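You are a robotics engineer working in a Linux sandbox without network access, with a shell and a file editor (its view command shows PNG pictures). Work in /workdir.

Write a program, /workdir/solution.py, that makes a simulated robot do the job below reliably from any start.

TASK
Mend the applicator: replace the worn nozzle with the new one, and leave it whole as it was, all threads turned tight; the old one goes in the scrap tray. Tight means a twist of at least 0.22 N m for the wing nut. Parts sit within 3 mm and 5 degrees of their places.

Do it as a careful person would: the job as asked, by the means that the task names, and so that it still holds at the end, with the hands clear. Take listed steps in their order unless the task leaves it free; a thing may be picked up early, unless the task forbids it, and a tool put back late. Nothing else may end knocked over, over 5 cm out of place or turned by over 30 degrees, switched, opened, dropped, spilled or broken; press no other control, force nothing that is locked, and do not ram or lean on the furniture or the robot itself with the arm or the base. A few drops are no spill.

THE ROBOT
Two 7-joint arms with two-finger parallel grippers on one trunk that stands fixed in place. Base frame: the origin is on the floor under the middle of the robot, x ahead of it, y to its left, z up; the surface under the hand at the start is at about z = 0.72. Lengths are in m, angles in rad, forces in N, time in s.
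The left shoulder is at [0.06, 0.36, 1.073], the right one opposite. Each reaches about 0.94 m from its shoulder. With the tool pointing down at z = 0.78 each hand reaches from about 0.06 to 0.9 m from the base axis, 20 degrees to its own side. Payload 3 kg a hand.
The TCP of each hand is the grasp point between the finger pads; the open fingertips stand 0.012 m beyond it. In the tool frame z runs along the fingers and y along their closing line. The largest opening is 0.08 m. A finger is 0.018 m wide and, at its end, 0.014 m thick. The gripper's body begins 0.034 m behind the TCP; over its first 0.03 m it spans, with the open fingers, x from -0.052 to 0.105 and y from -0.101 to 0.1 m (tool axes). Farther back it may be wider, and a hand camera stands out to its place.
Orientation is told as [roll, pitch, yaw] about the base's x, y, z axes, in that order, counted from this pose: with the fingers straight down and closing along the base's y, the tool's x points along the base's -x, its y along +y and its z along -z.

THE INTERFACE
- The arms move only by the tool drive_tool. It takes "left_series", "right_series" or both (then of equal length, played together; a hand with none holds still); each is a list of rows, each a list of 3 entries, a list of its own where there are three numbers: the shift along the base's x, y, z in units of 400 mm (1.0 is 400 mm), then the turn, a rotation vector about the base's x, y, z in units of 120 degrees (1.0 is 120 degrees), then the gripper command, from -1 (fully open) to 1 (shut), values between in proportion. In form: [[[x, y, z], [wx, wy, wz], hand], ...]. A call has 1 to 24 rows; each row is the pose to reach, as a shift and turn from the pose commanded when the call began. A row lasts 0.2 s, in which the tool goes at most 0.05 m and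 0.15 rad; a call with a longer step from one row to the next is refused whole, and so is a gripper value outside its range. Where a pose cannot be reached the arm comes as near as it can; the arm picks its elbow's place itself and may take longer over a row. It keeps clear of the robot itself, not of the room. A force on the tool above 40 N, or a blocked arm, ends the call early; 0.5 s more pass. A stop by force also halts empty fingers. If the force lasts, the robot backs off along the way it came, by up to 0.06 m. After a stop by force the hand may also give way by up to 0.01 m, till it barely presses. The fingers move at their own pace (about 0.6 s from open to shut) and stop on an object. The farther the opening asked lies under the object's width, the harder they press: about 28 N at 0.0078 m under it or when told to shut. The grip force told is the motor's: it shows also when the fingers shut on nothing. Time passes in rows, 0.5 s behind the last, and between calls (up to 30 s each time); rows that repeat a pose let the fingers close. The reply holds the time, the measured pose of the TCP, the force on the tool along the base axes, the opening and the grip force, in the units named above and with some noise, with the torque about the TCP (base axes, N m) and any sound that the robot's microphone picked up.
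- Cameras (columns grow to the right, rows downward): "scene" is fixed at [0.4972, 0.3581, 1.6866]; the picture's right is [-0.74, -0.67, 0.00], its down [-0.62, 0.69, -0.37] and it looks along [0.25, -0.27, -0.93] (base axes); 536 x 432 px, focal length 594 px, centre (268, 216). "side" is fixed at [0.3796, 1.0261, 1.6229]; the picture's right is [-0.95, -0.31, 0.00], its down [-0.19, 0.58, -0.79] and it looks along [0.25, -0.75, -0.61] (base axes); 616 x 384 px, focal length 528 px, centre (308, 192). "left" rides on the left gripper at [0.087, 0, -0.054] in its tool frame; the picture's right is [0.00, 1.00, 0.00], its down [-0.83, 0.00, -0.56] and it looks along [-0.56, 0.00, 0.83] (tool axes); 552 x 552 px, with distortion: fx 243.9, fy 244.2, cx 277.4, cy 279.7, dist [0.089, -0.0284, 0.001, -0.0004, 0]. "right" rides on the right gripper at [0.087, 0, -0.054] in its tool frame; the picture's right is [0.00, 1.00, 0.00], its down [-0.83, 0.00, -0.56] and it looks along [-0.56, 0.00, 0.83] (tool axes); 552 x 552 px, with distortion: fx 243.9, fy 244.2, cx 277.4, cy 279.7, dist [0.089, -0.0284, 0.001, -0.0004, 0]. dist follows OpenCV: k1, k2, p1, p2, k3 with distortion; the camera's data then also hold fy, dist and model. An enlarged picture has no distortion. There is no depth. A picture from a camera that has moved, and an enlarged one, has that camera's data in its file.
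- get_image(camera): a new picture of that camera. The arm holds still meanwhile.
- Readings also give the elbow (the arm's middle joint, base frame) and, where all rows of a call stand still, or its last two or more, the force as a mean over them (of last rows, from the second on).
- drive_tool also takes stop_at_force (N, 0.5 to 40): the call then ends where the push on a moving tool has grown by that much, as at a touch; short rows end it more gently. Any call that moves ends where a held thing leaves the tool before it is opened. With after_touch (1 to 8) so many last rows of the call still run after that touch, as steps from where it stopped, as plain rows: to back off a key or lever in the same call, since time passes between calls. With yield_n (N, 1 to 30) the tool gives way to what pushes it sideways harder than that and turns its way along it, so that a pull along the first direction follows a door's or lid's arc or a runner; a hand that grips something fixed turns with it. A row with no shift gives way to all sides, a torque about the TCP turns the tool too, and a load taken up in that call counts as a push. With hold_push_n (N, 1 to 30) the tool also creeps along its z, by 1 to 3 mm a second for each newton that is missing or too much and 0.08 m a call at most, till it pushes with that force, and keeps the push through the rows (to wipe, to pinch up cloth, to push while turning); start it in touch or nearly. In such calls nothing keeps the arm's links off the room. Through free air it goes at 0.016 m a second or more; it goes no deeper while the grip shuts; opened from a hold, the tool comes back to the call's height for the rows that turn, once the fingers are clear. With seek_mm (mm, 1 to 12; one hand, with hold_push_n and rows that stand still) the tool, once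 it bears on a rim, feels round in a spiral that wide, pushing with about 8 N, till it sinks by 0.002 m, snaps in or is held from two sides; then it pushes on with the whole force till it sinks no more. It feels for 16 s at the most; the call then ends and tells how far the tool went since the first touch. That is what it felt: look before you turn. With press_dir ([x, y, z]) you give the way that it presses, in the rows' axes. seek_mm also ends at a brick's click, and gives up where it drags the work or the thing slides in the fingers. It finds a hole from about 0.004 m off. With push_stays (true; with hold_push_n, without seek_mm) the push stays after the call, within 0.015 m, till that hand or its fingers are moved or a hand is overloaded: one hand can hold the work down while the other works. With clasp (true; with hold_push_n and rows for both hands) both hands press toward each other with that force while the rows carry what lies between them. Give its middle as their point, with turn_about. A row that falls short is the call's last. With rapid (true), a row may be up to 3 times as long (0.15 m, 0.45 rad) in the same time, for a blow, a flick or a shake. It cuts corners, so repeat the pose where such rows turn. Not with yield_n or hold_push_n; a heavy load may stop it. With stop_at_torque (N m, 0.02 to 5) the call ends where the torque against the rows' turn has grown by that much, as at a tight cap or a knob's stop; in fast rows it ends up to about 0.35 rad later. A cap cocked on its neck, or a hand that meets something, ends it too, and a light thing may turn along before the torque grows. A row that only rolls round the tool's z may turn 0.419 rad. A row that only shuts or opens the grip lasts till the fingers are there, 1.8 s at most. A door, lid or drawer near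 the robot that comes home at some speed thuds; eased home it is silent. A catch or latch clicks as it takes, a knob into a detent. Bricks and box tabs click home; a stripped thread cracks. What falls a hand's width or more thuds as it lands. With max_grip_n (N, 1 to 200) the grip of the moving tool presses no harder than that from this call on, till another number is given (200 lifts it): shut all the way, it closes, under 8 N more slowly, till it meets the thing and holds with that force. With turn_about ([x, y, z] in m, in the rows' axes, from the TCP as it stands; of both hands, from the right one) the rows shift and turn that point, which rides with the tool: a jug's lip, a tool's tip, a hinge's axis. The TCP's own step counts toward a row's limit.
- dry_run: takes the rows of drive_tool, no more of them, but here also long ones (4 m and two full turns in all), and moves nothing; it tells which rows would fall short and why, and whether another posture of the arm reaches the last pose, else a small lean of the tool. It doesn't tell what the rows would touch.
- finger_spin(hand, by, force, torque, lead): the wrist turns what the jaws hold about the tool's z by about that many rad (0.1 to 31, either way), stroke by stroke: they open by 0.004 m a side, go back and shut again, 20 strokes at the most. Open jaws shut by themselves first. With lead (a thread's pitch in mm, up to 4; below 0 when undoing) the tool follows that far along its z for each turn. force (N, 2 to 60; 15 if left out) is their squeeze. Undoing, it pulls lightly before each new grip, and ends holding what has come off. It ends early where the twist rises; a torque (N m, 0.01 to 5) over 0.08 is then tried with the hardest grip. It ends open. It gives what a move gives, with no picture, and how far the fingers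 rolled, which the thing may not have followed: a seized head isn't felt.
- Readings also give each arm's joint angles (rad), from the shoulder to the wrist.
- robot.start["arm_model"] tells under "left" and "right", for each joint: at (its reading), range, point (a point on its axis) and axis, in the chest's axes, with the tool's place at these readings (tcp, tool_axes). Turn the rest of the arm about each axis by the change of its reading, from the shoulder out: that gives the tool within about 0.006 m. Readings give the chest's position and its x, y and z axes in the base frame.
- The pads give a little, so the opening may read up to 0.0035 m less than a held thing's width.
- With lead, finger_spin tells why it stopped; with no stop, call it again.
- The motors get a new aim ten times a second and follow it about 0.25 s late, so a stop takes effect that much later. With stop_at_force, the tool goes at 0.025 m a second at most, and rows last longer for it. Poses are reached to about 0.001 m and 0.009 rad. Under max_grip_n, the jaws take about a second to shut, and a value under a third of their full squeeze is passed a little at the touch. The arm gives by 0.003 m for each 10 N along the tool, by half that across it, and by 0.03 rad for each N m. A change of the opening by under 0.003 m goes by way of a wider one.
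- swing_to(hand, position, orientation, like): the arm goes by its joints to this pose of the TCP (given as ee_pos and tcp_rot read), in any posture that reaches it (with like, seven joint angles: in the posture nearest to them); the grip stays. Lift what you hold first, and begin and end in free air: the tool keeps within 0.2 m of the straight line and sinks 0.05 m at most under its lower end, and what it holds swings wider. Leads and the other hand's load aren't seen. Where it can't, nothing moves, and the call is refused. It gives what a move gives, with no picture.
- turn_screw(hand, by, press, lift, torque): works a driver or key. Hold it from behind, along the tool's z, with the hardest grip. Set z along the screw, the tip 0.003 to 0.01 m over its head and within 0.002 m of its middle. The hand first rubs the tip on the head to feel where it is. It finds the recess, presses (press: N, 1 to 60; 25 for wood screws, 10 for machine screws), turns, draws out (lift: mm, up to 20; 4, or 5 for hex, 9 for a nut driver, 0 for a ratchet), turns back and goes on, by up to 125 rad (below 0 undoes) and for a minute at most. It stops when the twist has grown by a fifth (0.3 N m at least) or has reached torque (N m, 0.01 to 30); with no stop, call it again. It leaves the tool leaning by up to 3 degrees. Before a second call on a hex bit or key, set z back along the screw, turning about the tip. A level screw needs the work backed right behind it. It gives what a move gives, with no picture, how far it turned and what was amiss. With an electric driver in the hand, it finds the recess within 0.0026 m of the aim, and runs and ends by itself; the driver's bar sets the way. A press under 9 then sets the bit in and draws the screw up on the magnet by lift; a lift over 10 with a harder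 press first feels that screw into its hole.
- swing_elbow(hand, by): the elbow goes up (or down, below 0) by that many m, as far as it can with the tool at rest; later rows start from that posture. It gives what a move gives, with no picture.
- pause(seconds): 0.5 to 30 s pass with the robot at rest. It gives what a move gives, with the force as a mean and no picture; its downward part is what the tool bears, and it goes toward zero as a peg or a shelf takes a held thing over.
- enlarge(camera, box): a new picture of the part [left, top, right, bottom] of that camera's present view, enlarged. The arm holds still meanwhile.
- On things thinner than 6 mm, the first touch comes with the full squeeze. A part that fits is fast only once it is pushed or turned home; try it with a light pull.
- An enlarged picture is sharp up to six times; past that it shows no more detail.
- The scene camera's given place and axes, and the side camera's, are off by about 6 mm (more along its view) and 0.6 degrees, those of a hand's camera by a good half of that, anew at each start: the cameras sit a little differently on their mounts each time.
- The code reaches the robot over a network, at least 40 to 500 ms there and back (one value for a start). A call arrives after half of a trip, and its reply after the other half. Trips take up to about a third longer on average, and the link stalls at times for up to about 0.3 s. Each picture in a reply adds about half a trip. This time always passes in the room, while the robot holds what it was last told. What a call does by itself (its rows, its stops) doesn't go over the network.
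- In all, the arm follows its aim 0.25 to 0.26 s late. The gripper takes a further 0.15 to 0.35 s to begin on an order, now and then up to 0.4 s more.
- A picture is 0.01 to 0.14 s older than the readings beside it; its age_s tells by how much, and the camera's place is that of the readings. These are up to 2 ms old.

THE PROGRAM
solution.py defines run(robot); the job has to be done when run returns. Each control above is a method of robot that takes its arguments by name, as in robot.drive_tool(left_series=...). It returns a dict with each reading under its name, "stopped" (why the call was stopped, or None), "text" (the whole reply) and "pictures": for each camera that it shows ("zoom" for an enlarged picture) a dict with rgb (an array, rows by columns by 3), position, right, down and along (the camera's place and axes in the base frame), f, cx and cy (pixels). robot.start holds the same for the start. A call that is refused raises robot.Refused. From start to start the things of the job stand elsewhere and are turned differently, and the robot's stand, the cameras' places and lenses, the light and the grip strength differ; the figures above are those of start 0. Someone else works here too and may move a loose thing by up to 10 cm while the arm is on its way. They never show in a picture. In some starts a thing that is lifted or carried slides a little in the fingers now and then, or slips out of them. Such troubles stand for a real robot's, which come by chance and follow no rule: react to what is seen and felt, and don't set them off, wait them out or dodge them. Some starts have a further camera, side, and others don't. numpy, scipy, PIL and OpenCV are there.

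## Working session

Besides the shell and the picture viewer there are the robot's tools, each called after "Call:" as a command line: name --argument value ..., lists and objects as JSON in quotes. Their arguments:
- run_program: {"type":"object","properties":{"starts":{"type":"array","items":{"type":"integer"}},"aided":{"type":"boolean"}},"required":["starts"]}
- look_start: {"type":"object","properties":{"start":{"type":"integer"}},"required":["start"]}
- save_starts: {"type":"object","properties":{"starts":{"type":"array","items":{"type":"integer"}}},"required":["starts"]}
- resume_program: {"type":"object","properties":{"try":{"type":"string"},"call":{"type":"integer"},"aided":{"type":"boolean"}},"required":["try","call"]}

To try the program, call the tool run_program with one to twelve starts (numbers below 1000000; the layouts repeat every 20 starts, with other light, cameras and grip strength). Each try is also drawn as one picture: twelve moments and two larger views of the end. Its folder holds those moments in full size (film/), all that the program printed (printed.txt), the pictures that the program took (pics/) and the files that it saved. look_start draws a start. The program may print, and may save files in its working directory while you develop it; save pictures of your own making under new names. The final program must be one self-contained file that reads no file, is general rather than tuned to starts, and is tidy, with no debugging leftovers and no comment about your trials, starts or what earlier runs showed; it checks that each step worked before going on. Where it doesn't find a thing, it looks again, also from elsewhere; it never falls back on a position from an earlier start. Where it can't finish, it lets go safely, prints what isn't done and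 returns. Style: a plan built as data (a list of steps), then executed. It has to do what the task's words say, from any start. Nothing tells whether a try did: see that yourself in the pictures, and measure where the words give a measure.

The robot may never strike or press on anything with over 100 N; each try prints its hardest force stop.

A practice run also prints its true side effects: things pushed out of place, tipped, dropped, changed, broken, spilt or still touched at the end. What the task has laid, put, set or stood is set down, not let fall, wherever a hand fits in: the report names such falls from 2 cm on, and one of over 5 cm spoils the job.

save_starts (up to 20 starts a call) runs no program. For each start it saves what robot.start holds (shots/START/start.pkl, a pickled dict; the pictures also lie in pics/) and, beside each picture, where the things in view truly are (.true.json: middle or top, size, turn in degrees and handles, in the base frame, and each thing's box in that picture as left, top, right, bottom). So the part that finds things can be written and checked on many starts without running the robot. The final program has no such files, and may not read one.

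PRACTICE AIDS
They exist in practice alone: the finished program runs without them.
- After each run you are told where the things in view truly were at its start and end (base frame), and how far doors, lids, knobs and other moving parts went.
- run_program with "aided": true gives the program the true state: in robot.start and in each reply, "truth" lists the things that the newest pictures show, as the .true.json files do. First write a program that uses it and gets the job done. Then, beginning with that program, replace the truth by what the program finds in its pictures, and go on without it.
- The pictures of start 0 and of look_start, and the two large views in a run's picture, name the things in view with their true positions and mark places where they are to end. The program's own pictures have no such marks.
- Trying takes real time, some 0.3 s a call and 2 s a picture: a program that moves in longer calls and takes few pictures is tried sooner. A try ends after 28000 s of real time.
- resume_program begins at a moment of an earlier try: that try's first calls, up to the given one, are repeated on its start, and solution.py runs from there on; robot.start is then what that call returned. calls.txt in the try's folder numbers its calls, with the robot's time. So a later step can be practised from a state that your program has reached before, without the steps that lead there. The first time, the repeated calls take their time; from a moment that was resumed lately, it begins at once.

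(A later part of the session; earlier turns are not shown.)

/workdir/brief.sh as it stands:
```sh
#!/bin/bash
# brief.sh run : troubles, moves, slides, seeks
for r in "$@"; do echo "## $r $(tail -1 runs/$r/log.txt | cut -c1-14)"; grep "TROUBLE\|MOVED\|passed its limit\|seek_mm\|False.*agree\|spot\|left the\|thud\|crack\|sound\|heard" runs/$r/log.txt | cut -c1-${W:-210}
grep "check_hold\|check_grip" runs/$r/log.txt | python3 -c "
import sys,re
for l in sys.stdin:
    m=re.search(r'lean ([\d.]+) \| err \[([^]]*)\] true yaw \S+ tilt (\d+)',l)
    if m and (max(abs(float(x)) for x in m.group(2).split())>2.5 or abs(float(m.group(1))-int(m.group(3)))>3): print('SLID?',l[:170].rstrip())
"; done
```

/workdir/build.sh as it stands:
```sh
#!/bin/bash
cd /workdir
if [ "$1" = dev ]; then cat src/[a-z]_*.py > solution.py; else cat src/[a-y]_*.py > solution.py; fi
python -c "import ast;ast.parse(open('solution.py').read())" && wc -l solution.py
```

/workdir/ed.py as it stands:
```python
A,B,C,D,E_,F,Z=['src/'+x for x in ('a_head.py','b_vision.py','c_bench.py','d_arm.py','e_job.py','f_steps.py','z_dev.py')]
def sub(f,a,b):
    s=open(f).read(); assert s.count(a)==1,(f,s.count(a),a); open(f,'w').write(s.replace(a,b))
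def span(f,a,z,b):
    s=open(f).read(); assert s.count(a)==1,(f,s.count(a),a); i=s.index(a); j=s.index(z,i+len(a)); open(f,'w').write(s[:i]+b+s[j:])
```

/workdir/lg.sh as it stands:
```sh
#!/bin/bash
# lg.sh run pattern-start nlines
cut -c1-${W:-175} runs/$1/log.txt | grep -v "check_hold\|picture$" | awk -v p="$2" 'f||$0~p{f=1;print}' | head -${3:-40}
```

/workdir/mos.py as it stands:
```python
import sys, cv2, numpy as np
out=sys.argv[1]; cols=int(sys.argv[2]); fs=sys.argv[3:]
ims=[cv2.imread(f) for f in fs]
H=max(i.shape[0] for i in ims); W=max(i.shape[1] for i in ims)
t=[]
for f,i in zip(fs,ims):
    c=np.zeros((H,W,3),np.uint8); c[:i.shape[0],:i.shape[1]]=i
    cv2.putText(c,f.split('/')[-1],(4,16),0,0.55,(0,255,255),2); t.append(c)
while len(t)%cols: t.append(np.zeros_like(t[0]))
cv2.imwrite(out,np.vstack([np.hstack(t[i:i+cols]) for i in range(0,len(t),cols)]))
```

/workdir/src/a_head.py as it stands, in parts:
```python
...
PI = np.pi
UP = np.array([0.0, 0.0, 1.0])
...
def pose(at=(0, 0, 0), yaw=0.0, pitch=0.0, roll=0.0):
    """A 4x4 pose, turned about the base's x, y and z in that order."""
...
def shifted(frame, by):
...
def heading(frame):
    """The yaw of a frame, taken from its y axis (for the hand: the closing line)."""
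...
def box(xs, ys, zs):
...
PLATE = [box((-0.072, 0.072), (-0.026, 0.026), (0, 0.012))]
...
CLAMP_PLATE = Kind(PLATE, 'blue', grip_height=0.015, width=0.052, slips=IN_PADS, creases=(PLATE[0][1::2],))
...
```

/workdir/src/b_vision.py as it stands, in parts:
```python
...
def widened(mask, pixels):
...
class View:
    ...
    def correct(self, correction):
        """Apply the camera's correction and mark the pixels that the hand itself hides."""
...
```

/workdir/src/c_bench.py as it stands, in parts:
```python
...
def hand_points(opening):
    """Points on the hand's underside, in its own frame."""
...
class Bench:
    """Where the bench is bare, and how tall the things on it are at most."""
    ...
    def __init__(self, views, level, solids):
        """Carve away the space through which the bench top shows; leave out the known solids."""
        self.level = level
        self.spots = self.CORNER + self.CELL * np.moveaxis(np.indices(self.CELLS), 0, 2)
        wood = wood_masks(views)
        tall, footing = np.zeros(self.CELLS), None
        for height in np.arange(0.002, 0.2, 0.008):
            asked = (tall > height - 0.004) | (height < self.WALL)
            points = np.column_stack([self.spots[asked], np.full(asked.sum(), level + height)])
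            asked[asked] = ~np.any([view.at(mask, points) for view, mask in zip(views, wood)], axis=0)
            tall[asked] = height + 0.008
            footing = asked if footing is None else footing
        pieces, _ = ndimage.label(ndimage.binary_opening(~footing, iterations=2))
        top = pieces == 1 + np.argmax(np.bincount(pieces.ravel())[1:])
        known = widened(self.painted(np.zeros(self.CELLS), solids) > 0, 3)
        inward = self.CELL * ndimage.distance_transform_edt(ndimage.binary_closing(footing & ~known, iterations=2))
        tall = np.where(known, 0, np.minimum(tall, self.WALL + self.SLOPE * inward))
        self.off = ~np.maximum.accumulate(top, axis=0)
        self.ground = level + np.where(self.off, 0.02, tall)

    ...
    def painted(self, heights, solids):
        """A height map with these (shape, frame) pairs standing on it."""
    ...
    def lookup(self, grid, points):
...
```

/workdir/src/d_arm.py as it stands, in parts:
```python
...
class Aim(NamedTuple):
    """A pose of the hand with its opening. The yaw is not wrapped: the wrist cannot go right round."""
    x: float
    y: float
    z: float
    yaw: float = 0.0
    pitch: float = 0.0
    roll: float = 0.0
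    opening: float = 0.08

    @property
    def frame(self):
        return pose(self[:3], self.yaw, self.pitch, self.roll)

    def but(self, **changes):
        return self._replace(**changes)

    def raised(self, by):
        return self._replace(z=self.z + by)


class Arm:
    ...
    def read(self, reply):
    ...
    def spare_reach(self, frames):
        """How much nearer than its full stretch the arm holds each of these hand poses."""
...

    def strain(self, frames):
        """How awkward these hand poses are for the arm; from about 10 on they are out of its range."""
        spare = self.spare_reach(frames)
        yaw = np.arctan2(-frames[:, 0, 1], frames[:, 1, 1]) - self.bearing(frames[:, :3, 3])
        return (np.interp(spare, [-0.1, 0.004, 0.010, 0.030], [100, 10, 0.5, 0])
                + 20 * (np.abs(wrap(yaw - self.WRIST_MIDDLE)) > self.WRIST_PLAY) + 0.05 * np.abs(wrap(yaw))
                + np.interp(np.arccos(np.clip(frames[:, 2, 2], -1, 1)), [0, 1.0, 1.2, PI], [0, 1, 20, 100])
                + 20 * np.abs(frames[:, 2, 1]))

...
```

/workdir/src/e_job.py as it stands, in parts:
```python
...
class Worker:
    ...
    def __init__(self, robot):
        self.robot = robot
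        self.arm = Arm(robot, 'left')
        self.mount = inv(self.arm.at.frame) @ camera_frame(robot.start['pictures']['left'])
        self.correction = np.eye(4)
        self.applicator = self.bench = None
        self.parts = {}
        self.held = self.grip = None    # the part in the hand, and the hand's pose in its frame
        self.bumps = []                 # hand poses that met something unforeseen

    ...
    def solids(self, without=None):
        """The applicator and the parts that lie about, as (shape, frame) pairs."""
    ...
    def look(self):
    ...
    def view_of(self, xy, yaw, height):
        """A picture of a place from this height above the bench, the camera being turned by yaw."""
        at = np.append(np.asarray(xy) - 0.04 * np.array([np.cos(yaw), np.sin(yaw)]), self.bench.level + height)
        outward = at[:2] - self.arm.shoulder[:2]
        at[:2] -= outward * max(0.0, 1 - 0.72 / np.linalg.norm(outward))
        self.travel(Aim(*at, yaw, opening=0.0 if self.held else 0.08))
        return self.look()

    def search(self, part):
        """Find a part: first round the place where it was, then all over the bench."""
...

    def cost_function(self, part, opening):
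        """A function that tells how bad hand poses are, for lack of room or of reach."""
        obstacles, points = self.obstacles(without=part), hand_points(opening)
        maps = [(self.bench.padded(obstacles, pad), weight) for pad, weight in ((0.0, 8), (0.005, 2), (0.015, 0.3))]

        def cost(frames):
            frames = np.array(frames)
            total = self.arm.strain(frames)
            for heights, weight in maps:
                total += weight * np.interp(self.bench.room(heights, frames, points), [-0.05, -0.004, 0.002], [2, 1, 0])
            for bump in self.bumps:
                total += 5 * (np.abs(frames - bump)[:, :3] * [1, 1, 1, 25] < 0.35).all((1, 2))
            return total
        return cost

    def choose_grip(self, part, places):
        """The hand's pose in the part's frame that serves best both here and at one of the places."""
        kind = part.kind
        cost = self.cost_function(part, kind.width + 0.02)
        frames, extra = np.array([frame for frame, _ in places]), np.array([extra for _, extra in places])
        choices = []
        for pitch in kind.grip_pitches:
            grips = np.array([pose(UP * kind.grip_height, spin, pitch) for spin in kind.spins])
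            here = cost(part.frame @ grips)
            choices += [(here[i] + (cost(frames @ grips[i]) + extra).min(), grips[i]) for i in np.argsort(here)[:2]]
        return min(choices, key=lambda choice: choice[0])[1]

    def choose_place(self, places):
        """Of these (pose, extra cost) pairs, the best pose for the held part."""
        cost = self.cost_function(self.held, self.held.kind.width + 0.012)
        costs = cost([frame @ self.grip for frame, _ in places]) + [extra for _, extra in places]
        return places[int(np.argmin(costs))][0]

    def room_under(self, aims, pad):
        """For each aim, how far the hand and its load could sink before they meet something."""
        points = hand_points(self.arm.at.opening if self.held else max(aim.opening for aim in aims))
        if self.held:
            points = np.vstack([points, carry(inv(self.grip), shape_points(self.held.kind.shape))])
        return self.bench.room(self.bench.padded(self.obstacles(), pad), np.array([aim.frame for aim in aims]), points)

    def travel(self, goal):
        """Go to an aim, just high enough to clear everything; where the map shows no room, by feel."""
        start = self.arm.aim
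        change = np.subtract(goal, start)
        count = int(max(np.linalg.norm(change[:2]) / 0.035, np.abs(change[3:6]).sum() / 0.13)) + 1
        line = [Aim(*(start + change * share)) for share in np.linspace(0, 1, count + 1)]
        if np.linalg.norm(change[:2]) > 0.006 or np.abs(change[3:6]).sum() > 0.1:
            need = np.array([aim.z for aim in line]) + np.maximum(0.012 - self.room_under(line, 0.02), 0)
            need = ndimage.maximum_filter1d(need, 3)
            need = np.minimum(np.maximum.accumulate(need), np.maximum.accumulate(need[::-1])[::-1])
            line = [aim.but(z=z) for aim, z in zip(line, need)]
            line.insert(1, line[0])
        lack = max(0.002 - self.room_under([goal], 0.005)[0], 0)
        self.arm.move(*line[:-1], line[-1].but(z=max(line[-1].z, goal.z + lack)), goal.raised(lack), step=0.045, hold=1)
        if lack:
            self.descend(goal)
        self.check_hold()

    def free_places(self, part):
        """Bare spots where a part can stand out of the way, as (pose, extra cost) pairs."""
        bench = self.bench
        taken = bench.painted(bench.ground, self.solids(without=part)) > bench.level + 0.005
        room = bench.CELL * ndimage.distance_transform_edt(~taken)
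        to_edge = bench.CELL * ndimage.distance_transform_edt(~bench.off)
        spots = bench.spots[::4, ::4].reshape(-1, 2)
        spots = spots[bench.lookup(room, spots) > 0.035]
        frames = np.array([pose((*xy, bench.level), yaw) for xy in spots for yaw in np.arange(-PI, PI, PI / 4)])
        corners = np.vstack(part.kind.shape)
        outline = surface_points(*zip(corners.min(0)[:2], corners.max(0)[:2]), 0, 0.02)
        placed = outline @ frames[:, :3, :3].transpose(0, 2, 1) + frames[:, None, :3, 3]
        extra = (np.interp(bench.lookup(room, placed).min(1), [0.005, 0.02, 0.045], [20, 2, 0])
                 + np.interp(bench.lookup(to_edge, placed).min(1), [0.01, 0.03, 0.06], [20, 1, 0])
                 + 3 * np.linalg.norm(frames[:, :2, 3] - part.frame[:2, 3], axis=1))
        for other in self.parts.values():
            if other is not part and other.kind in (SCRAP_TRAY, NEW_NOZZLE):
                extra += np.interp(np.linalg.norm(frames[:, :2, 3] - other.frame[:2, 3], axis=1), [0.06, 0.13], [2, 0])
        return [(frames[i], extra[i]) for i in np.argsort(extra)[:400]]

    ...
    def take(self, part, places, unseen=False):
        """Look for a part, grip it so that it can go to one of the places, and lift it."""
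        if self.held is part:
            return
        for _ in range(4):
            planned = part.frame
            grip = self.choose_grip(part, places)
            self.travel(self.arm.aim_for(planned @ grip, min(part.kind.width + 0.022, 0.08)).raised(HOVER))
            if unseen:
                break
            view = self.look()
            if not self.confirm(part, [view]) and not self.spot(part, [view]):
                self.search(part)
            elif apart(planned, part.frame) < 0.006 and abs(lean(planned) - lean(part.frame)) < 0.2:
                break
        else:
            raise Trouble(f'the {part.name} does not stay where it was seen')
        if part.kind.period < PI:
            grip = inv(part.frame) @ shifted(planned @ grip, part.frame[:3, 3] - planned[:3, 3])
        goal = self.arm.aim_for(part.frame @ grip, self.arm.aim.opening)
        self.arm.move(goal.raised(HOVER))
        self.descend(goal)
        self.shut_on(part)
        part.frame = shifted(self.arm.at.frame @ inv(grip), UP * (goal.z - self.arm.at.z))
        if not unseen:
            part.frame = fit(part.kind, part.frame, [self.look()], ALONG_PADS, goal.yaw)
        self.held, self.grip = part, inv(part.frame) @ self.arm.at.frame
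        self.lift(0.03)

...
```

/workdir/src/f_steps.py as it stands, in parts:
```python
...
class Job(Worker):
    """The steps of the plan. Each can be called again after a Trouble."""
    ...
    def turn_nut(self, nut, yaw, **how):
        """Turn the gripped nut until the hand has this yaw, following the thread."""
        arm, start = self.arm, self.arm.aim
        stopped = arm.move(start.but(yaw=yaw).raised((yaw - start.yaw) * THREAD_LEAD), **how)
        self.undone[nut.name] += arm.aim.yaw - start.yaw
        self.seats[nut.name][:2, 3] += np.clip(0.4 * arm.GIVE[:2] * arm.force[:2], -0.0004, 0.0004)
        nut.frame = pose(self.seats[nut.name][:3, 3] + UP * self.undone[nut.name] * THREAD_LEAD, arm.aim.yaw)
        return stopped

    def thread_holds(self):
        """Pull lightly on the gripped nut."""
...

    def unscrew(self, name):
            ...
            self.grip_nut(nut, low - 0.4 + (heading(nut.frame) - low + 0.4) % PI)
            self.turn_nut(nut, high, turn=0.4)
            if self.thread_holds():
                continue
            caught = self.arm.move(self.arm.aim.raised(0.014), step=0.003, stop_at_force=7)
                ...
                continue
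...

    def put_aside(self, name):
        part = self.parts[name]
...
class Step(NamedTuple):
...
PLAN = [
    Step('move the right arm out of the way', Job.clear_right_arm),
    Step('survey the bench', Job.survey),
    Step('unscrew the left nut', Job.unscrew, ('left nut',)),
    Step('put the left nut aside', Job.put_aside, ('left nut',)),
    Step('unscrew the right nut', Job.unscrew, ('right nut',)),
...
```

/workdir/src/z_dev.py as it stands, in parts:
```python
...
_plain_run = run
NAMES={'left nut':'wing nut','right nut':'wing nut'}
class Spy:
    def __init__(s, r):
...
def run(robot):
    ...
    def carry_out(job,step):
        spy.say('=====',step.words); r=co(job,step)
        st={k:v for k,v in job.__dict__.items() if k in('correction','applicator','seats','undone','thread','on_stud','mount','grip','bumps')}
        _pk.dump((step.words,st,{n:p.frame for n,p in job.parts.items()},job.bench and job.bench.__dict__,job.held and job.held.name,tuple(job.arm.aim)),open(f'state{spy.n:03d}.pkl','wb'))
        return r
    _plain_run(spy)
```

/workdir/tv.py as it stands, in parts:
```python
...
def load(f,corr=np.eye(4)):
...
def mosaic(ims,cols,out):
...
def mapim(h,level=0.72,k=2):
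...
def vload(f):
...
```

```bash
cd /workdir; ./brief.sh 014_start13 014_start8; W=200 ./lg.sh 014_start8 "fit the new" 14; W=200 ./lg.sh 014_start13 "fit the new" 30;  W=200 ./lg.sh 014_start13 "inspect" 14
```

```text
## 014_start13 [364 822s]   d
[26 42s] spot True new nozzle at [0.8628 0.159  0.7509] yaw 3.2 lean 0.0 | err [-0.2 -0.   0.9] true yaw -174.0 tilt 0 score 0.96  
[26 42s] spot True scrap tray at [ 0.6698 -0.0803  0.7354] yaw -10.1 lean 0.0 | err [-0.2 -2.3  0.4] true yaw -10.0 tilt 0 score 0.94  
[139 336s] MOVED green plug [0.621 0.295 0.727] -> [0.625 0.294 0.727] -11.0 90
## 014_start8 [169 375s]   d
[26 38s] spot True new nozzle at [0.8182 0.0651 0.7508] yaw 2.1 lean 0.0 | err [0.2 0.1 0.8] true yaw -74.0 tilt 0 score 0.97  
[26 38s] spot True scrap tray at [ 0.7909 -0.1233  0.7353] yaw 59.0 lean 0.0 | err [ 1.9 -1.3  0.3] true yaw -121.0 tilt 0 score 0.92  
[157 353s] take TROUBLE a move was stopped (the hand fell short of its aim)
[160 358s] take TROUBLE a move was stopped (the hand fell short of its aim)
[163 364s] take TROUBLE a move was stopped (the hand fell short of its aim)
[166 369s] take TROUBLE a move was stopped (the hand fell short of its aim)
[156 349s] ===== fit the new nozzle
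[157 353s]   drive 16  [0.7847, -0.0507, 0.8116] [-0.003, -0.267, -1.456] F [-0.1, -0.2, -0.7] T 0.0 w 0.0497 
[157 353s] take TROUBLE a move was stopped (the hand fell short of its aim)
[158 354s]   drive 1  [0.7847, -0.0508, 0.8121] [-0.003, -0.267, -1.456] F [0.1, 0.1, 0.7] T -0.04 w 0.0664 
[159 356s]   drive 9 {'stop_at_force': 15} [0.7842, -0.0507, 0.8521] [-0.003, -0.267, -1.454] F [-0.2, 0.3, 0.3] T 0.03 w 0.0664 
[160 358s]   drive 23  [0.7839, -0.0436, 0.8522] [-0.004, -0.237, -1.558] F [-0.5, 0.3, 0.2] T 0.03 w 0.0657 
[160 358s] take TROUBLE a move was stopped (the hand fell short of its aim)
[161 360s]   drive 1  [0.7839, -0.0437, 0.8523] [-0.004, -0.237, -1.558] F [0.2, -0.7, -0.1] T -0.01 w 0.0799 
[162 362s]   drive 9 {'stop_at_force': 15} [0.7845, -0.0443, 0.893] [-0.002, -0.237, -1.558] F [-0.1, 0.1, -0.3] T 0.0 w 0.0799 
[163 364s]   drive 22  [0.7828, -0.0399, 0.8927] [0.0, -0.222, -1.609] F [-0.1, -0.2, 0.1] T 0.01 w 0.0799 
[163 364s] take TROUBLE a move was stopped (the hand fell short of its aim)
[164 365s]   drive 1  [0.7829, -0.0399, 0.8929] [0.0, -0.222, -1.609] F [0.8, -0.7, 0.3] T 0.01 w 0.0799 
[165 367s]   drive 9 {'stop_at_force': 15} [0.7826, -0.0388, 0.9318] [0.005, -0.222, -1.609] F [0.5, 0.3, 1.4] T 0.0 w 0.0799 
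[166 369s]   drive 22  [0.7821, -0.0387, 0.9313] [0.004, -0.222, -1.609] F [0.7, 0.0, -0.3] T 0.01 w 0.0799 
[154 360s] ===== fit the new nozzle
[155 364s]   drive 14  [0.7669, 0.0397, 0.8354] [0.0, 0.126, -1.941] F [0.6, -0.1, -1.7] T 0.01 w 0.05 
[156 368s]   drive 14  [0.8624, 0.1597, 0.8095] [0.0, 0.26, 2.932] F [-0.1, -0.5, 0.5] T -0.02 w 0.0533 
[157 368s] confirm True new nozzle at [0.8631 0.1586 0.7509] yaw 1.8 lean 0.0 | err [ 0.1 -0.4  0.9] true yaw -174.0 tilt 0 agree 0.96  
[158 370s]   drive 1  [0.863, 0.1585, 0.8094] [0.0, 0.26, 2.932] F [1.2, 0.2, 0.2] T -0.01 w 0.0533 
[159 373s]   drive 11 {'stop_at_force': 5} [0.8639, 0.1596, 0.7543] [0.0, 0.26, 2.932] F [0.9, 0.4, 0.5] T -0.04 w 0.0533 
[160 375s]   drive 1  [0.8638, 0.1598, 0.7539] [0.0, 0.26, 2.932] F [-0.3, 0.7, -0.7] T -0.03 w 0.0312 
[162 377s]   drive 7 {'stop_at_force': 12} [0.8641, 0.1584, 0.7833] [0.0, 0.26, 2.932] F [0.2, 0.2, -1.4] T 0.0 w 0.0312 
[162 377s] take  new nozzle at [0.8635 0.1585 0.7803] yaw 1.6 lean 0.1 | err [ 0.5 -0.5  0.3] true yaw -174.0 tilt 0  inhand [  9.2   0.  -32.2] 
[163 383s]   drive 24  [0.7337, 0.1502, 0.8233] [0.0, 0.26, -0.762] F [-0.5, -0.3, 0.0] T -0.01 w 0.0312 
[164 383s] check_grip  new nozzle at [0.7341 0.1498 0.8203] yaw 149.9 lean 0.1 | err [ 0.1 -0.2  0.3] true yaw -26.0 tilt 0  inhand [  9.2   0.  -32.2] 
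[165 384s]   drive 2  [0.7347, 0.1501, 0.8214] [0.0, 0.26, -0.762] F [-0.4, -0.2, -0.4] T -0.02 w 0.0312 
[166 387s]   drive 10 {'stop_at_force': 4} [0.735, 0.1495, 0.8071] [0.0, 0.26, -0.762] F [-1.0, 0.0, 1.2] T -0.03 w 0.0312 ["stopped in row 10 (left hand): the force on the tool changed by as much as 
[167 389s]   drive 1  [0.735, 0.1495, 0.807] [0.0, 0.26, -0.762] F [-0.5, 0.0, 0.3] T 0.03 w 0.048 
[167 389s] release  new nozzle at [0.7354 0.1491 0.8041] yaw 149.9 lean 0.1 | err [-0.6  0.1  1.1] true yaw -26.0 tilt 0   
[168 390s]   drive 4  [0.734, 0.1497, 0.8604] [0.0, 0.26, -0.762] F [0.5, 0.0, -0.3] T -0.02 w 0.048 
[169 390s] confirm True new nozzle at [0.7355 0.1487 0.8039] yaw 152.3 lean 0.0 | err [-0.5 -0.3  0.9] true yaw -26.0 tilt 0 agree 0.99  
[169 390s] ===== fit the clamp plate
[170 394s]   drive 13  [0.5714, 0.3173, 0.7918] [0.007, 0.004, -1.571] F [-0.6, -0.1, -0.1] T -0.03 w 0.0739 
[171 394s] confirm True clamp plate at [0.5695 0.3187 0.7264] yaw -90.1 lean 0.0 | err [-0.5 -0.3  0.4] true yaw -90.0 tilt 0 agree 0.95  
[172 395s]   drive 1  [0.5707, 0.318, 0.7905] [0.005, 0.004, -1.569] F [-0.2, 0.1, -0.3] T 0.0 w 0.0739 
[173 398s]   drive 12 {'stop_at_force': 5} [0.5688, 0.3185, 0.7353] [-0.004, -0.001, -1.571] F [0.4, 0.2, -1.1] T 0.0 w 0.0739 
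[174 400s]   drive 1  [0.5688, 0.3189, 0.7354] [0.0, 0.0, -1.571] F [-0.1, 0.9, -1.1] T 0.01 w 0.0514 
[176 403s]   drive 7 {'stop_at_force': 12} [0.5694, 0.3189, 0.7648] [-0.002, -0.002, -1.571] F [0.3, 0.3, -2.1] T 0.02 w 0.0514 
[176 403s] take  clamp plate at [0.5694 0.3189 0.7558] yaw -90.0 lean 0.2 | err [ 0.4 -0.1  0.8] true yaw -90.0 tilt 0  inhand [  0.  -0. -15.] 
[177 406s]   drive 12  [0.7346, 0.1489, 0.8584] [0.003, -0.002, -1.571] F [-1.2, -0.4, -2.5] T -0.01 w 0.0514 
[178 406s] check_grip  clamp plate at [0.7344 0.1486 0.8488] yaw -89.9 lean 0.3 | err [ 0.4 -0.4 -0.2] true yaw -90.0 tilt 0  inhand [ -0.2  -0.  -15.1] 
[179 407s]   drive 2  [0.7353, 0.1496, 0.8543] [0.003, 0.009, -1.571] F [0.4, 0.1, -3.2] T 0.01 w 0.0514 
[180 411s]   drive 14 {'stop_at_force': 4} [0.7342, 0.15, 0.8263] [0.003, 0.007, -1.571] F [0.0, 0.1, -1.4] T -0.02 w 0.0514 
[181 414s]   drive 14 {'stop_at_force': 4} [0.7343, 0.1497, 0.8039] [0.003, 0.007, -1.571] F [-0.1, 0.5, -1.3] T -0.02 w 0.0514 ["stopped in row 13 (left hand): the force on the tool changed by as muc
[328 747s] ===== inspect the work
[329 750s]   drive 10  [0.7336, 0.1495, 0.8881] [-0.004, 0.004, 1.203] F [0.2, 0.6, 0.1] T 0.01 w 0.0803 
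[331 754s]   drive 14  [0.7355, 0.1499, 0.889] [0.003, -0.002, 0.0] F [-0.6, -0.6, 0.2] T -0.05 w 0.0803 
[333 758s]   drive 15  [0.7348, 0.1505, 0.8892] [0.0, 0.002, -1.403] F [0.1, 0.0, 0.0] T 0.02 w 0.0803 
[334 758s] confirm True clamp plate at [0.7349 0.1496 0.7939] yaw -90.6 lean 0.5 | err [-0.1 -0.4 -0.1] true yaw -90.0 tilt 0 agree 0.98  
[334 758s] confirm True new nozzle at [0.735  0.1493 0.8034] yaw 152.3 lean 0.0 | err [-0.  -0.7  0.4] true yaw -26.0 tilt 0 agree 1.00  
[334 758s] see_wings  left nut at [0.7352 0.2093 0.8132] yaw 120.0 lean 0.0 | err [0.2 3.3 0.2] true yaw -52.0 tilt 0   
[334 758s] confirm True left nut at [0.7351 0.2054 0.8129] yaw 120.0 lean 0.0 | err [ 0.1 -0.6 -0.1] true yaw -52.0 tilt 0 agree 0.90  
[335 760s]   drive 1  [0.7347, 0.1505, 0.889] [0.0, 0.002, -1.403] F [0.1, -0.9, -0.1] T 0.01 w 0.0803 
[336 762s]   drive 9 {'stop_at_force': 15} [0.7349, 0.15, 0.9279] [0.0, 0.002, -1.403] F [-0.5, -0.3, -0.1] T -0.03 w 0.0803 
[337 765s]   drive 13  [0.7355, 0.1477, 0.9095] [0.002, -0.002, -0.033] F [1.0, -1.0, 0.3] T -0.03 w 0.0803 
[338 768s]   drive 12  [0.7345, 0.1499, 0.8883] [-0.004, -0.002, 1.198] F [-0.7, -0.3, -0.3] T 0.01 w 0.0803 
[340 772s]   drive 14  [0.7357, 0.1493, 0.8891] [0.002, 0.002, -0.003] F [0.5, -0.4, 0.1] T 0.01 w 0.0803 
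[342 776s]   drive 15  [0.7349, 0.1496, 0.8882] [-0.002, 0.005, -1.398] F [-0.4, -0.4, -1.3] T -0.03 w 0.0803 
```

View /workdir/runs/014_start13/film.png

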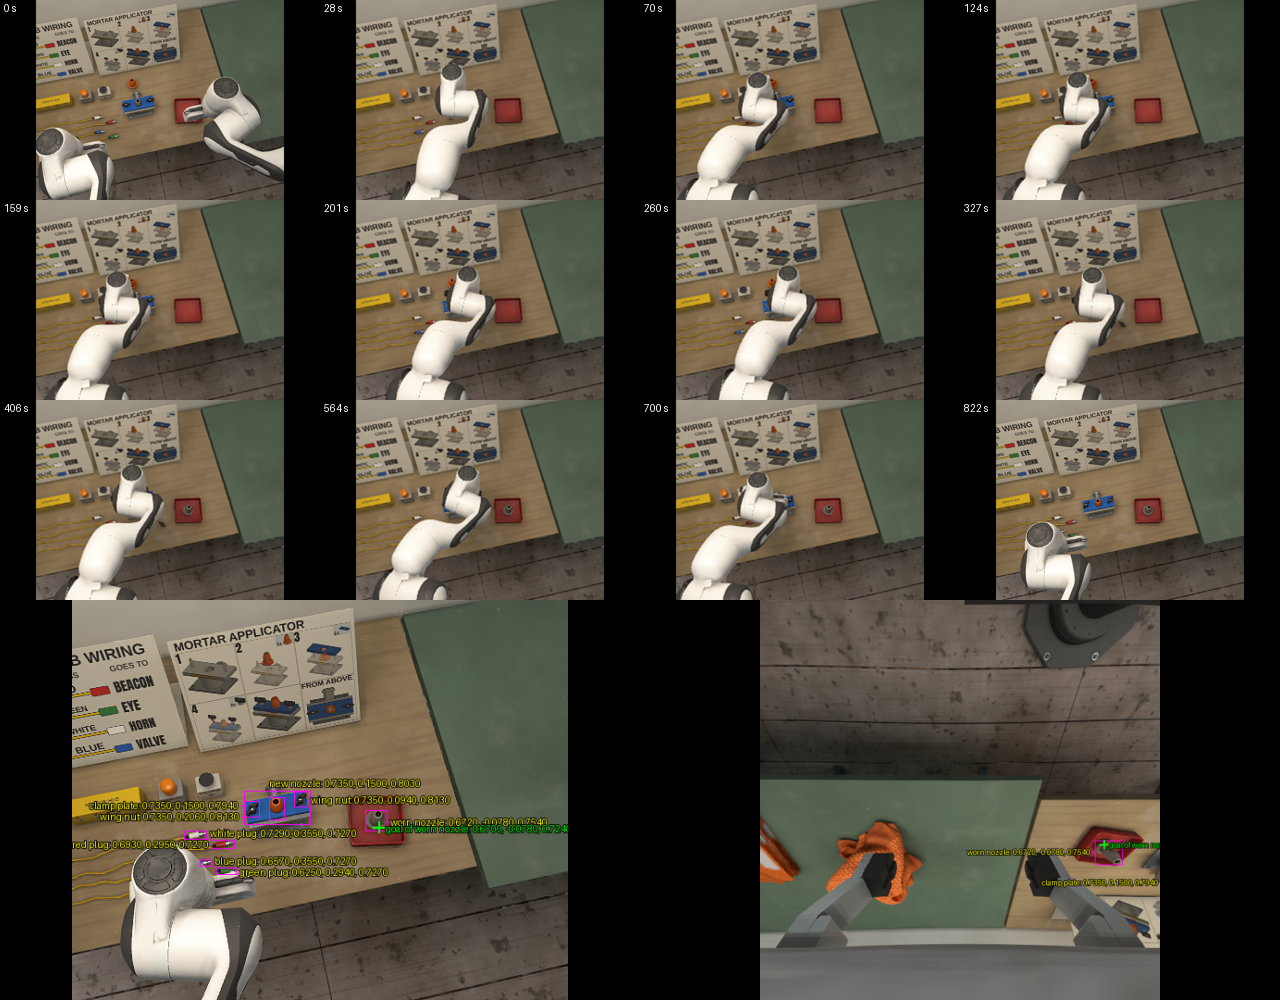

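```bash
cd /workdir && cat >> tv.py <<'E'
class FakeRobot:
    Refused=Exception
    def __init__(s,start): s.start=pickle.load(open(f'shots/{start%20}/start.pkl','rb'))
def jload(f):
    words,st,parts,bench,held,aim=pickle.load(open(f,'rb'))
    j=Job(FakeRobot(int(re.search(r'start(\d+)',f).group(1)))); j.__dict__.update(st)
    for n,fr in parts.items(): j.parts[n].frame=fr
    j.bench=Bench.__new__(Bench); j.bench.__dict__.update(bench); j.held=held and j.parts[held]; j.arm.aim=j.arm.at=Aim(*aim)
    return j
E
ls runs/014_start13/state* runs/014_start8/state* | xargs -n1 basename | tr '\n' ' '
cat > t2.py <<'E'
exec(open('tv.py').read())
j=jload('runs/014_start8/state156.pkl')
print(j.arm.shoulder, j.arm.aim)
print(j.arm.spare_reach(np.array([pose((0.7847,-0.0507,0.8116),-1.456,-0.267),pose((0.7821,-0.0387,0.9313),-1.609,-0.222),pose((0.8638,0.1598,0.7539),2.932,0.26),j.arm.aim.frame])))
ims=[]
for f in ('runs/014_start13/state141.pkl','runs/014_start8/state156.pkl'):
    try: j=jload(f)
    except FileNotFoundError: j=jload(sorted(glob.glob(f.split('state')[0]+'state14*'))[0])
    ims.append(mapim(j.bench.painted(j.bench.ground,j.solids()),k=4)[100:500,200:950])
mosaic(ims,1,'/tmp/m1.png')
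E
python t2.py; python mos.py /tmp/m2.png 3 runs/014_start13/v003.jpg runs/014_start13/v13[5-9].jpg runs/014_start13/v14[0-4].jpg
```

```text
state001.pkl state026.pkl state068.pkl state075.pkl state119.pkl state126.pkl state141.pkl state154.pkl state169.pkl state184.pkl state204.pkl state224.pkl state244.pkl state266.pkl state282.pkl state317.pkl state328.pkl state361.pkl state363.pkl state364.pkl state001.pkl state026.pkl state071.pkl state078.pkl state122.pkl state129.pkl state143.pkl state156.pkl state166.pkl state168.pkl state169.pkl [0.06   0.3601 1.0732] Aim(x=np.float64(0.770760251243247), y=np.float64(-0.10925659949171124), z=np.float64(0.812924375), yaw=np.float64(-0.519625), pitch=np.float64(-0.5228151084555323), roll=np.float64(-0.0014843749999999766), opening=np.float64(0.048600000000000004))
[ 0.00020108 -0.00068714  0.01441794  0.03522472]
```

View /tmp/m1.png

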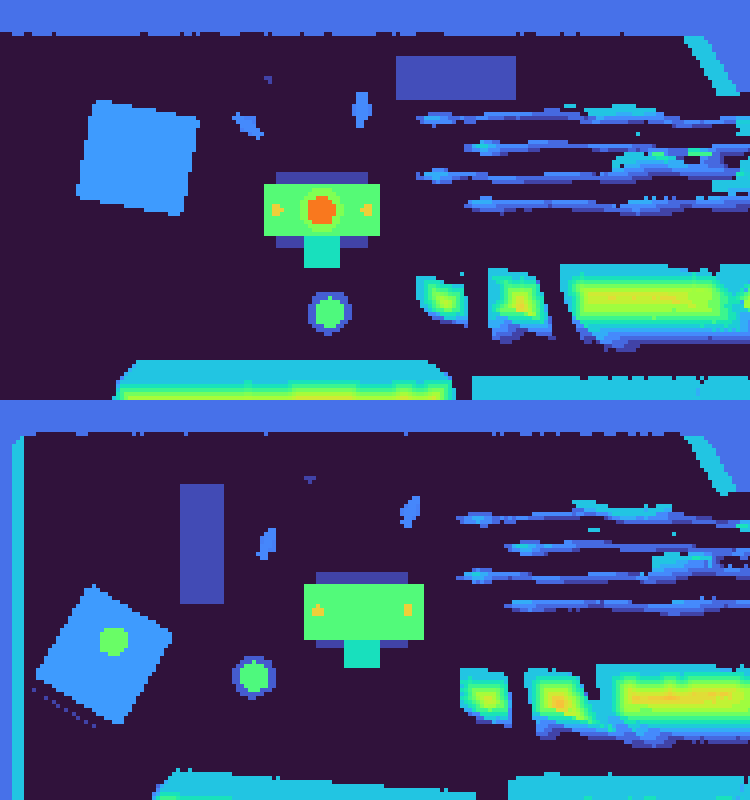

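View /tmp/m2.png

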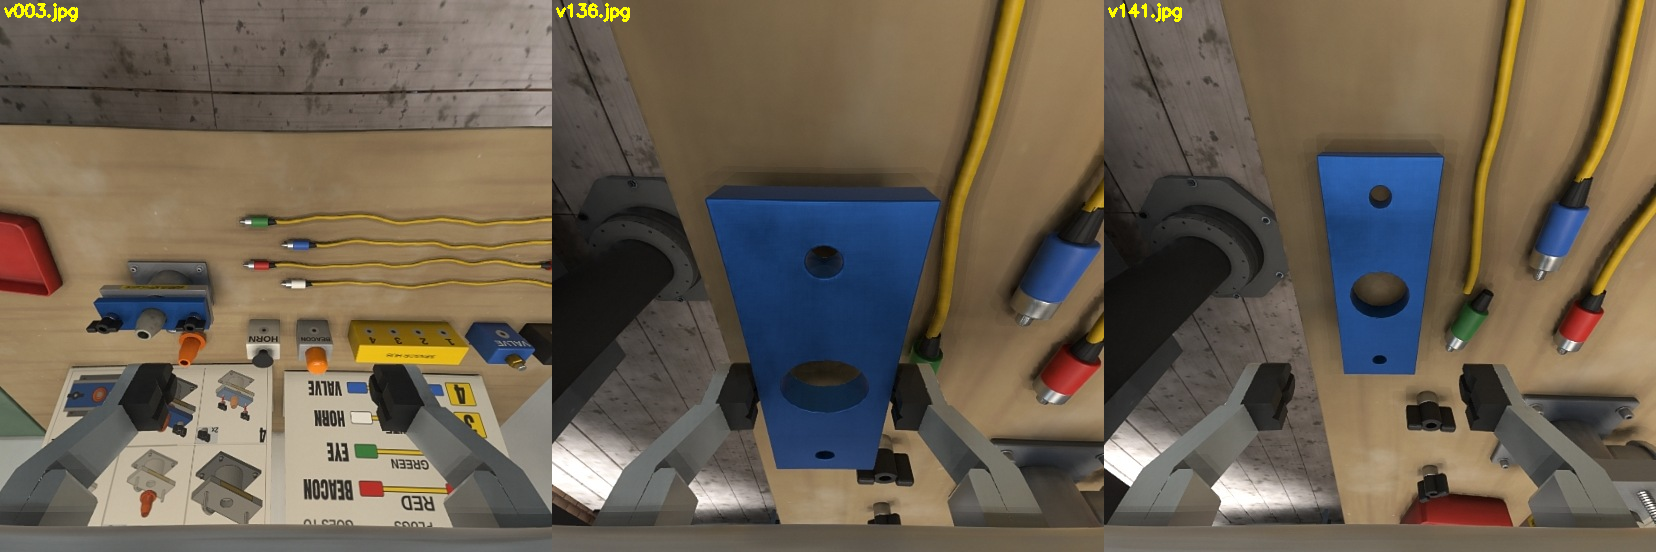

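```bash
cd /workdir && cat > e1.py <<'E'
from ed import *
sub(D,"    def strain(self, frames):",'''    def within_reach(self, aim):
        """The aim, drawn toward the shoulder if the arm would have to stretch for it."""
        short = max(0.014 - self.spare_reach(aim.frame[None])[0], 0)
        bearing = self.bearing(np.array(aim[:3]))
        return aim.but(x=aim.x - short * np.cos(bearing), y=aim.y - short * np.sin(bearing))

    def strain(self, frames):''')
sub(E_,"""        line = [Aim(*(start + change * share)) for share in np.linspace(0, 1, count + 1)]
""","""        line = [self.arm.within_reach(Aim(*(start + change * share))) for share in np.arange(1, count) / count]
        line = [start, *line, goal]
""")
span(E_,"        at = np.append(np.asarray(xy) - 0.04","        return self.look()",'''        at = np.append(np.asarray(xy) - 0.04 * np.array([np.cos(yaw), np.sin(yaw)]), self.bench.level + height)
        self.travel(self.arm.within_reach(Aim(*at, yaw, opening=0.0 if self.held else 0.08)))
''')
span(E_,"    def cost_function(self, part, opening):","        maps =",'''    def cost_function(self, part):
        """A function that tells how bad hand poses at a part are, for lack of room or of reach."""
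        obstacles, points = self.obstacles(without=part), hand_points(part.kind.opening)
''')
sub(E_,"((0.0, 8), (0.005, 2), (0.015, 0.3))","((0.0, 8), (0.005, 2), (0.015, 0.8))")
sub(E_,"self.cost_function(part, kind.width + 0.02)","self.cost_function(part)")
span(E_,"    def choose_place(self, places):","    def room_under",'''    def best_place(self, part, grip, places):
        """Of these (pose, extra cost) pairs, the best pose for a part held in this way."""
        costs = self.cost_function(part)([frame @ grip for frame, _ in places]) + [extra for _, extra in places]
        return places[int(np.argmin(costs))][0]

    def choose_place(self, places):
        return self.best_place(self.held, self.grip, places)

''')
sub(E_,"min(part.kind.width + 0.022, 0.08)","part.kind.opening")
sub(A,'''    @property
    def spins(self):''','''    @property
    def opening(self):
        """The opening with which the fingers come to it and leave it."""
        return self.width + 0.018

    @property
    def spins(self):''')
sub(E_,"        self.bumps = []     ","        self.reserved = []              # (shape, frame) pairs: room that is kept free for the plate\n        self.bumps = []     ")
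sub(E_,"""        taken = bench.painted(bench.ground, self.solids(without=part)) > bench.level + 0.005
""","""        solids = self.solids(without=part) + ([] if part.kind is CLAMP_PLATE else self.reserved)
        taken = bench.painted(bench.ground, solids) > bench.level + 0.005
""")
sub(E_,"[0.01, 0.03, 0.06], [20, 1, 0])","[0.015, 0.035, 0.07], [20, 2, 0])")
sub(F,'''    def put_aside(self, name):''','''    def reserve_room(self):
        """Keep the best bare spot for the plate, with room for the fingers beside it."""
        plate = self.parts['clamp plate']
        place = self.best_place(plate, pose(UP * CLAMP_PLATE.grip_height), self.free_places(plate))
        self.reserved = [(PLATE + [box((-0.01, 0.01), (-0.05, 0.05), (0, 0.012))], place)]

    def put_aside(self, name):''')
sub(F,"""    Step('unscrew the left nut'""","""    Step('find room for the clamp plate', Job.reserve_room),
    Step('unscrew the left nut'""")
sub(F,"""        self.seats[nut.name][:2, 3] += np.clip(0.4 * arm.GIVE[:2] * arm.force[:2], -0.0004, 0.0004)
""","")
sub(F,"""            self.turn_nut(nut, high, turn=0.4)
""","""            self.turn_nut(nut, high, turn=0.4)
            self.feel_stud(name)
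""")
sub(F,'''    def thread_holds(self):''','''    def feel_stud(self, name):
        """Correct a stud's place by the side force on the hand that grips its nut."""
        self.seats[name][:2, 3] += np.clip(0.4 * (self.arm.GIVE * self.arm.force)[:2], -0.0004, 0.0004)

    def thread_holds(self):''')
sub(Z,"'grip','bumps')","'grip','bumps','reserved')")
sub(Z,"    _plain_run(spy)","""    if SKIP: PLAN[:]=[s for s in PLAN if not s.words.startswith(SKIP)]
    _plain_run(spy)""")
sub(Z,"class Spy:","SKIP=('run the','tighten','try the','inspect')\nclass Spy:")
E
python e1.py && cat > t2.py <<'E'
exec(open('tv.py').read())
ims=[]
for f in ('runs/014_start13/state026.pkl','runs/014_start8/state026.pkl'):
    j=jload(f); t0=time.time(); j.reserve_room()
    for n in ('left nut','right nut','clamp plate'):
        p=j.parts[n]; g=j.choose_grip(p,j.free_places(p)); pl=j.free_places(p); p.frame=j.best_place(p,g,pl)
        print(n,p.frame[:3,3].round(3),round(heading(p.frame),2),min(j.cost_function(p)([f_@g for f_,_ in pl])+[e for _,e in pl]).round(2))
    print(time.time()-t0)
    ims.append(mapim(j.bench.painted(j.bench.ground,j.solids()),k=4)[100:500,200:950])
mosaic(ims,1,'/tmp/m1.png')
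E
python t2.py
```

```text
left nut [0.63 0.06 0.72] -3.14 1.12
right nut [0.77 0.02 0.72] 2.36 22.65
clamp plate [0.59 0.18 0.72] -1.57 4.56
2.386828899383545
left nut [0.61 0.26 0.72] -3.14 0.39
right nut [0.63 0.18 0.72] -3.14 0.75
clamp plate [0.65 0.02 0.72] -1.57 0.65
2.1045103073120117
```

View /tmp/m1.png

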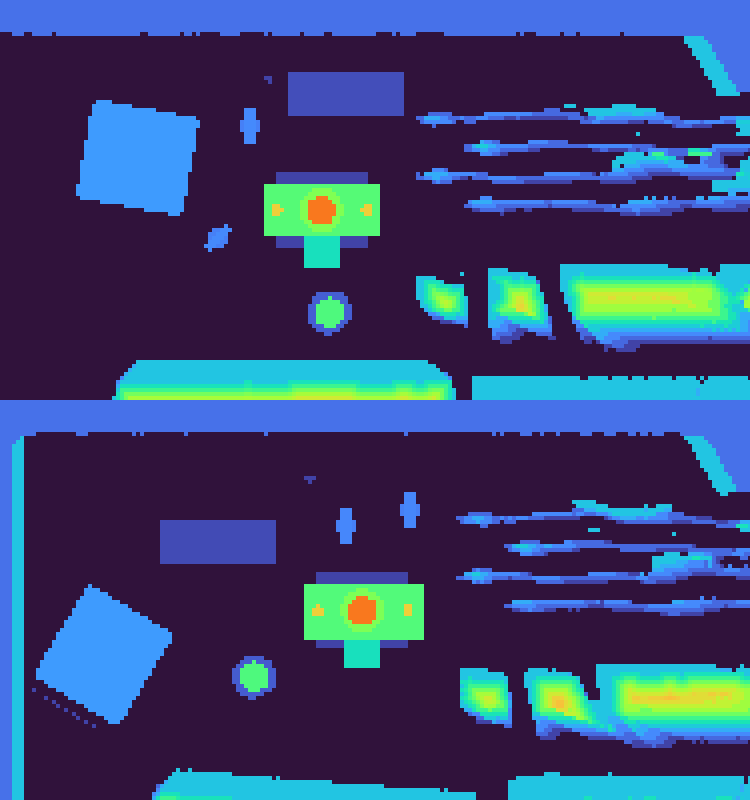

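```bash
cd /workdir && cat > e1.py <<'E'
from ed import *
span(E_,"        spots = bench.spots[::4, ::4].reshape(-1, 2)","        corners = np.vstack(part.kind.shape)",'''        spots = bench.spots[::2, ::2].reshape(-1, 2)
        frames = np.array([shifted(np.eye(4), (*xy, bench.level)) for xy in spots[bench.lookup(room, spots) > 0.03]])
        frames = frames[self.arm.spare_reach(frames) > 0.012]
        frames = np.concatenate([frames @ pose(yaw=yaw) for yaw in np.arange(-PI, PI, PI / 4)])
''')
sub(E_,"np.argsort(extra)[:400]","np.argsort(extra)[:1500]")
sub(C,"""        known = widened(""","""        specks, _ = ndimage.label(footing)
        footing &= np.bincount(specks.ravel())[specks] > 8
        known = widened(""")
sub(C,"tall = np.where(known, 0, np.minimum(tall, self.WALL + self.SLOPE * inward))","tall = np.where(known | ~widened(footing, 4), 0, np.minimum(tall, self.WALL + self.SLOPE * inward))")
E
python e1.py && cat > t2.py <<'E'
exec(open('tv.py').read())
def rebuild(run):
    j=jload(sorted(glob.glob(run+'/state02*'))[0]); V=[]
    for f in sorted(glob.glob(run+'/v0[012]*.pkl'))[:11]:
        v,d=vload(f[:-4]); v.correct(j.correction); V.append(v)
    j.bench=Bench(V,j.bench.level,j.solids()); return j,V
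if __name__=='__main__':
  ims=[]
  for run in sys.argv[1:]:
    j,V=rebuild(run); t0=time.time(); j.reserve_room()
    for n in ('left nut','right nut','clamp plate'):
        p=j.parts[n]; g=pose(UP*p.kind.grip_height); pl=j.free_places(p); p.frame=j.best_place(p,g,pl)
        print(n,p.frame[:3,3].round(3),round(heading(p.frame),2),min(j.cost_function(p)([f_@g for f_,_ in pl])+[e for _,e in pl]).round(2))
    print(time.time()-t0)
    ims.append(mapim(j.bench.painted(j.bench.ground,j.solids()),k=4)[100:500,200:950])
  mosaic(ims,2,'/tmp/m1.png')
E
python t2.py runs/014_start13 runs/014_start8 runs/013_start0
```

```text
left nut [ 0.59 -0.2   0.72] -1.57 1.78
right nut [0.65 0.05 0.72] 0.79 2.07
clamp plate [0.59 0.16 0.72] -1.57 2.97
2.583949327468872
left nut [0.62 0.26 0.72] -0.0 0.36
right nut [0.62 0.16 0.72] -0.0 0.37
clamp plate [0.65 0.06 0.72] -0.0 0.52
2.399428129196167Traceback (most recent call last):
  File "/workdir/t2.py", line 10, in <module>
    j,V=rebuild(run); t0=time.time(); j.reserve_room()
        ~~~~~~~^^^^^
  File "/workdir/t2.py", line 3, in rebuild
    j=jload(sorted(glob.glob(run+'/state02*'))[0]); V=[]
  File "<string>", line 33, in jload
ValueError: not enough values to unpack (expected 6, got 4)
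```

View /tmp/m1.png

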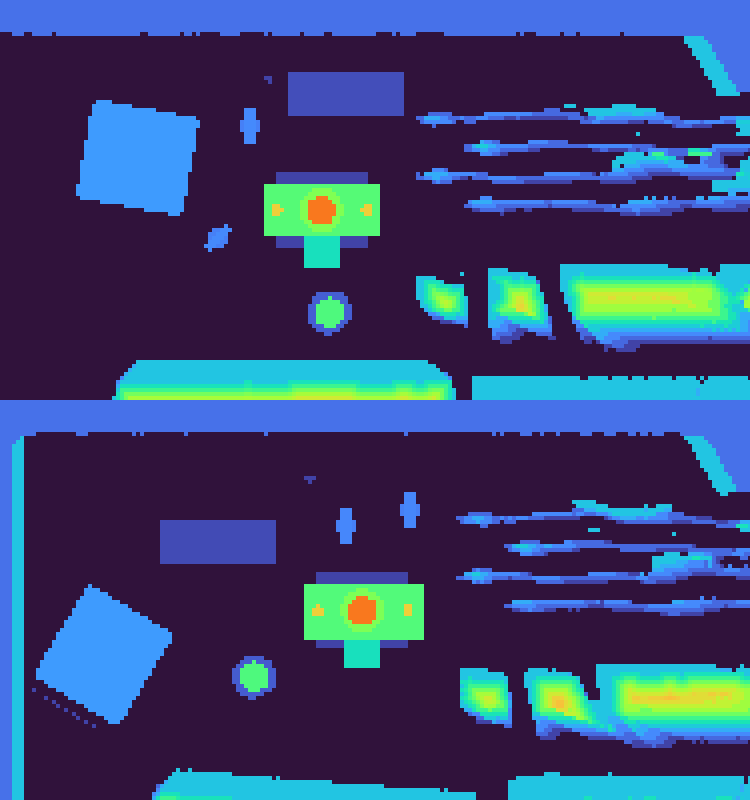

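```bash
cd /workdir && sed -i 's/+ 3 \* np.linalg.norm(frames\[:, :2, 3\] - part.frame/+ 5 * np.linalg.norm(frames[:, :2, 3] - part.frame/' src/e_job.py && cat > e1.py <<'E'
from ed import *
sub(Z,"    if SKIP: PLAN","""    import builtins
    globals()['print']=lambda *a,**k: None if str(a[0]).startswith('done:') else builtins.print(*a,**k)
    if SKIP: PLAN""")
E
python e1.py; ./build.sh dev
```

```text
1368 solution.py
```

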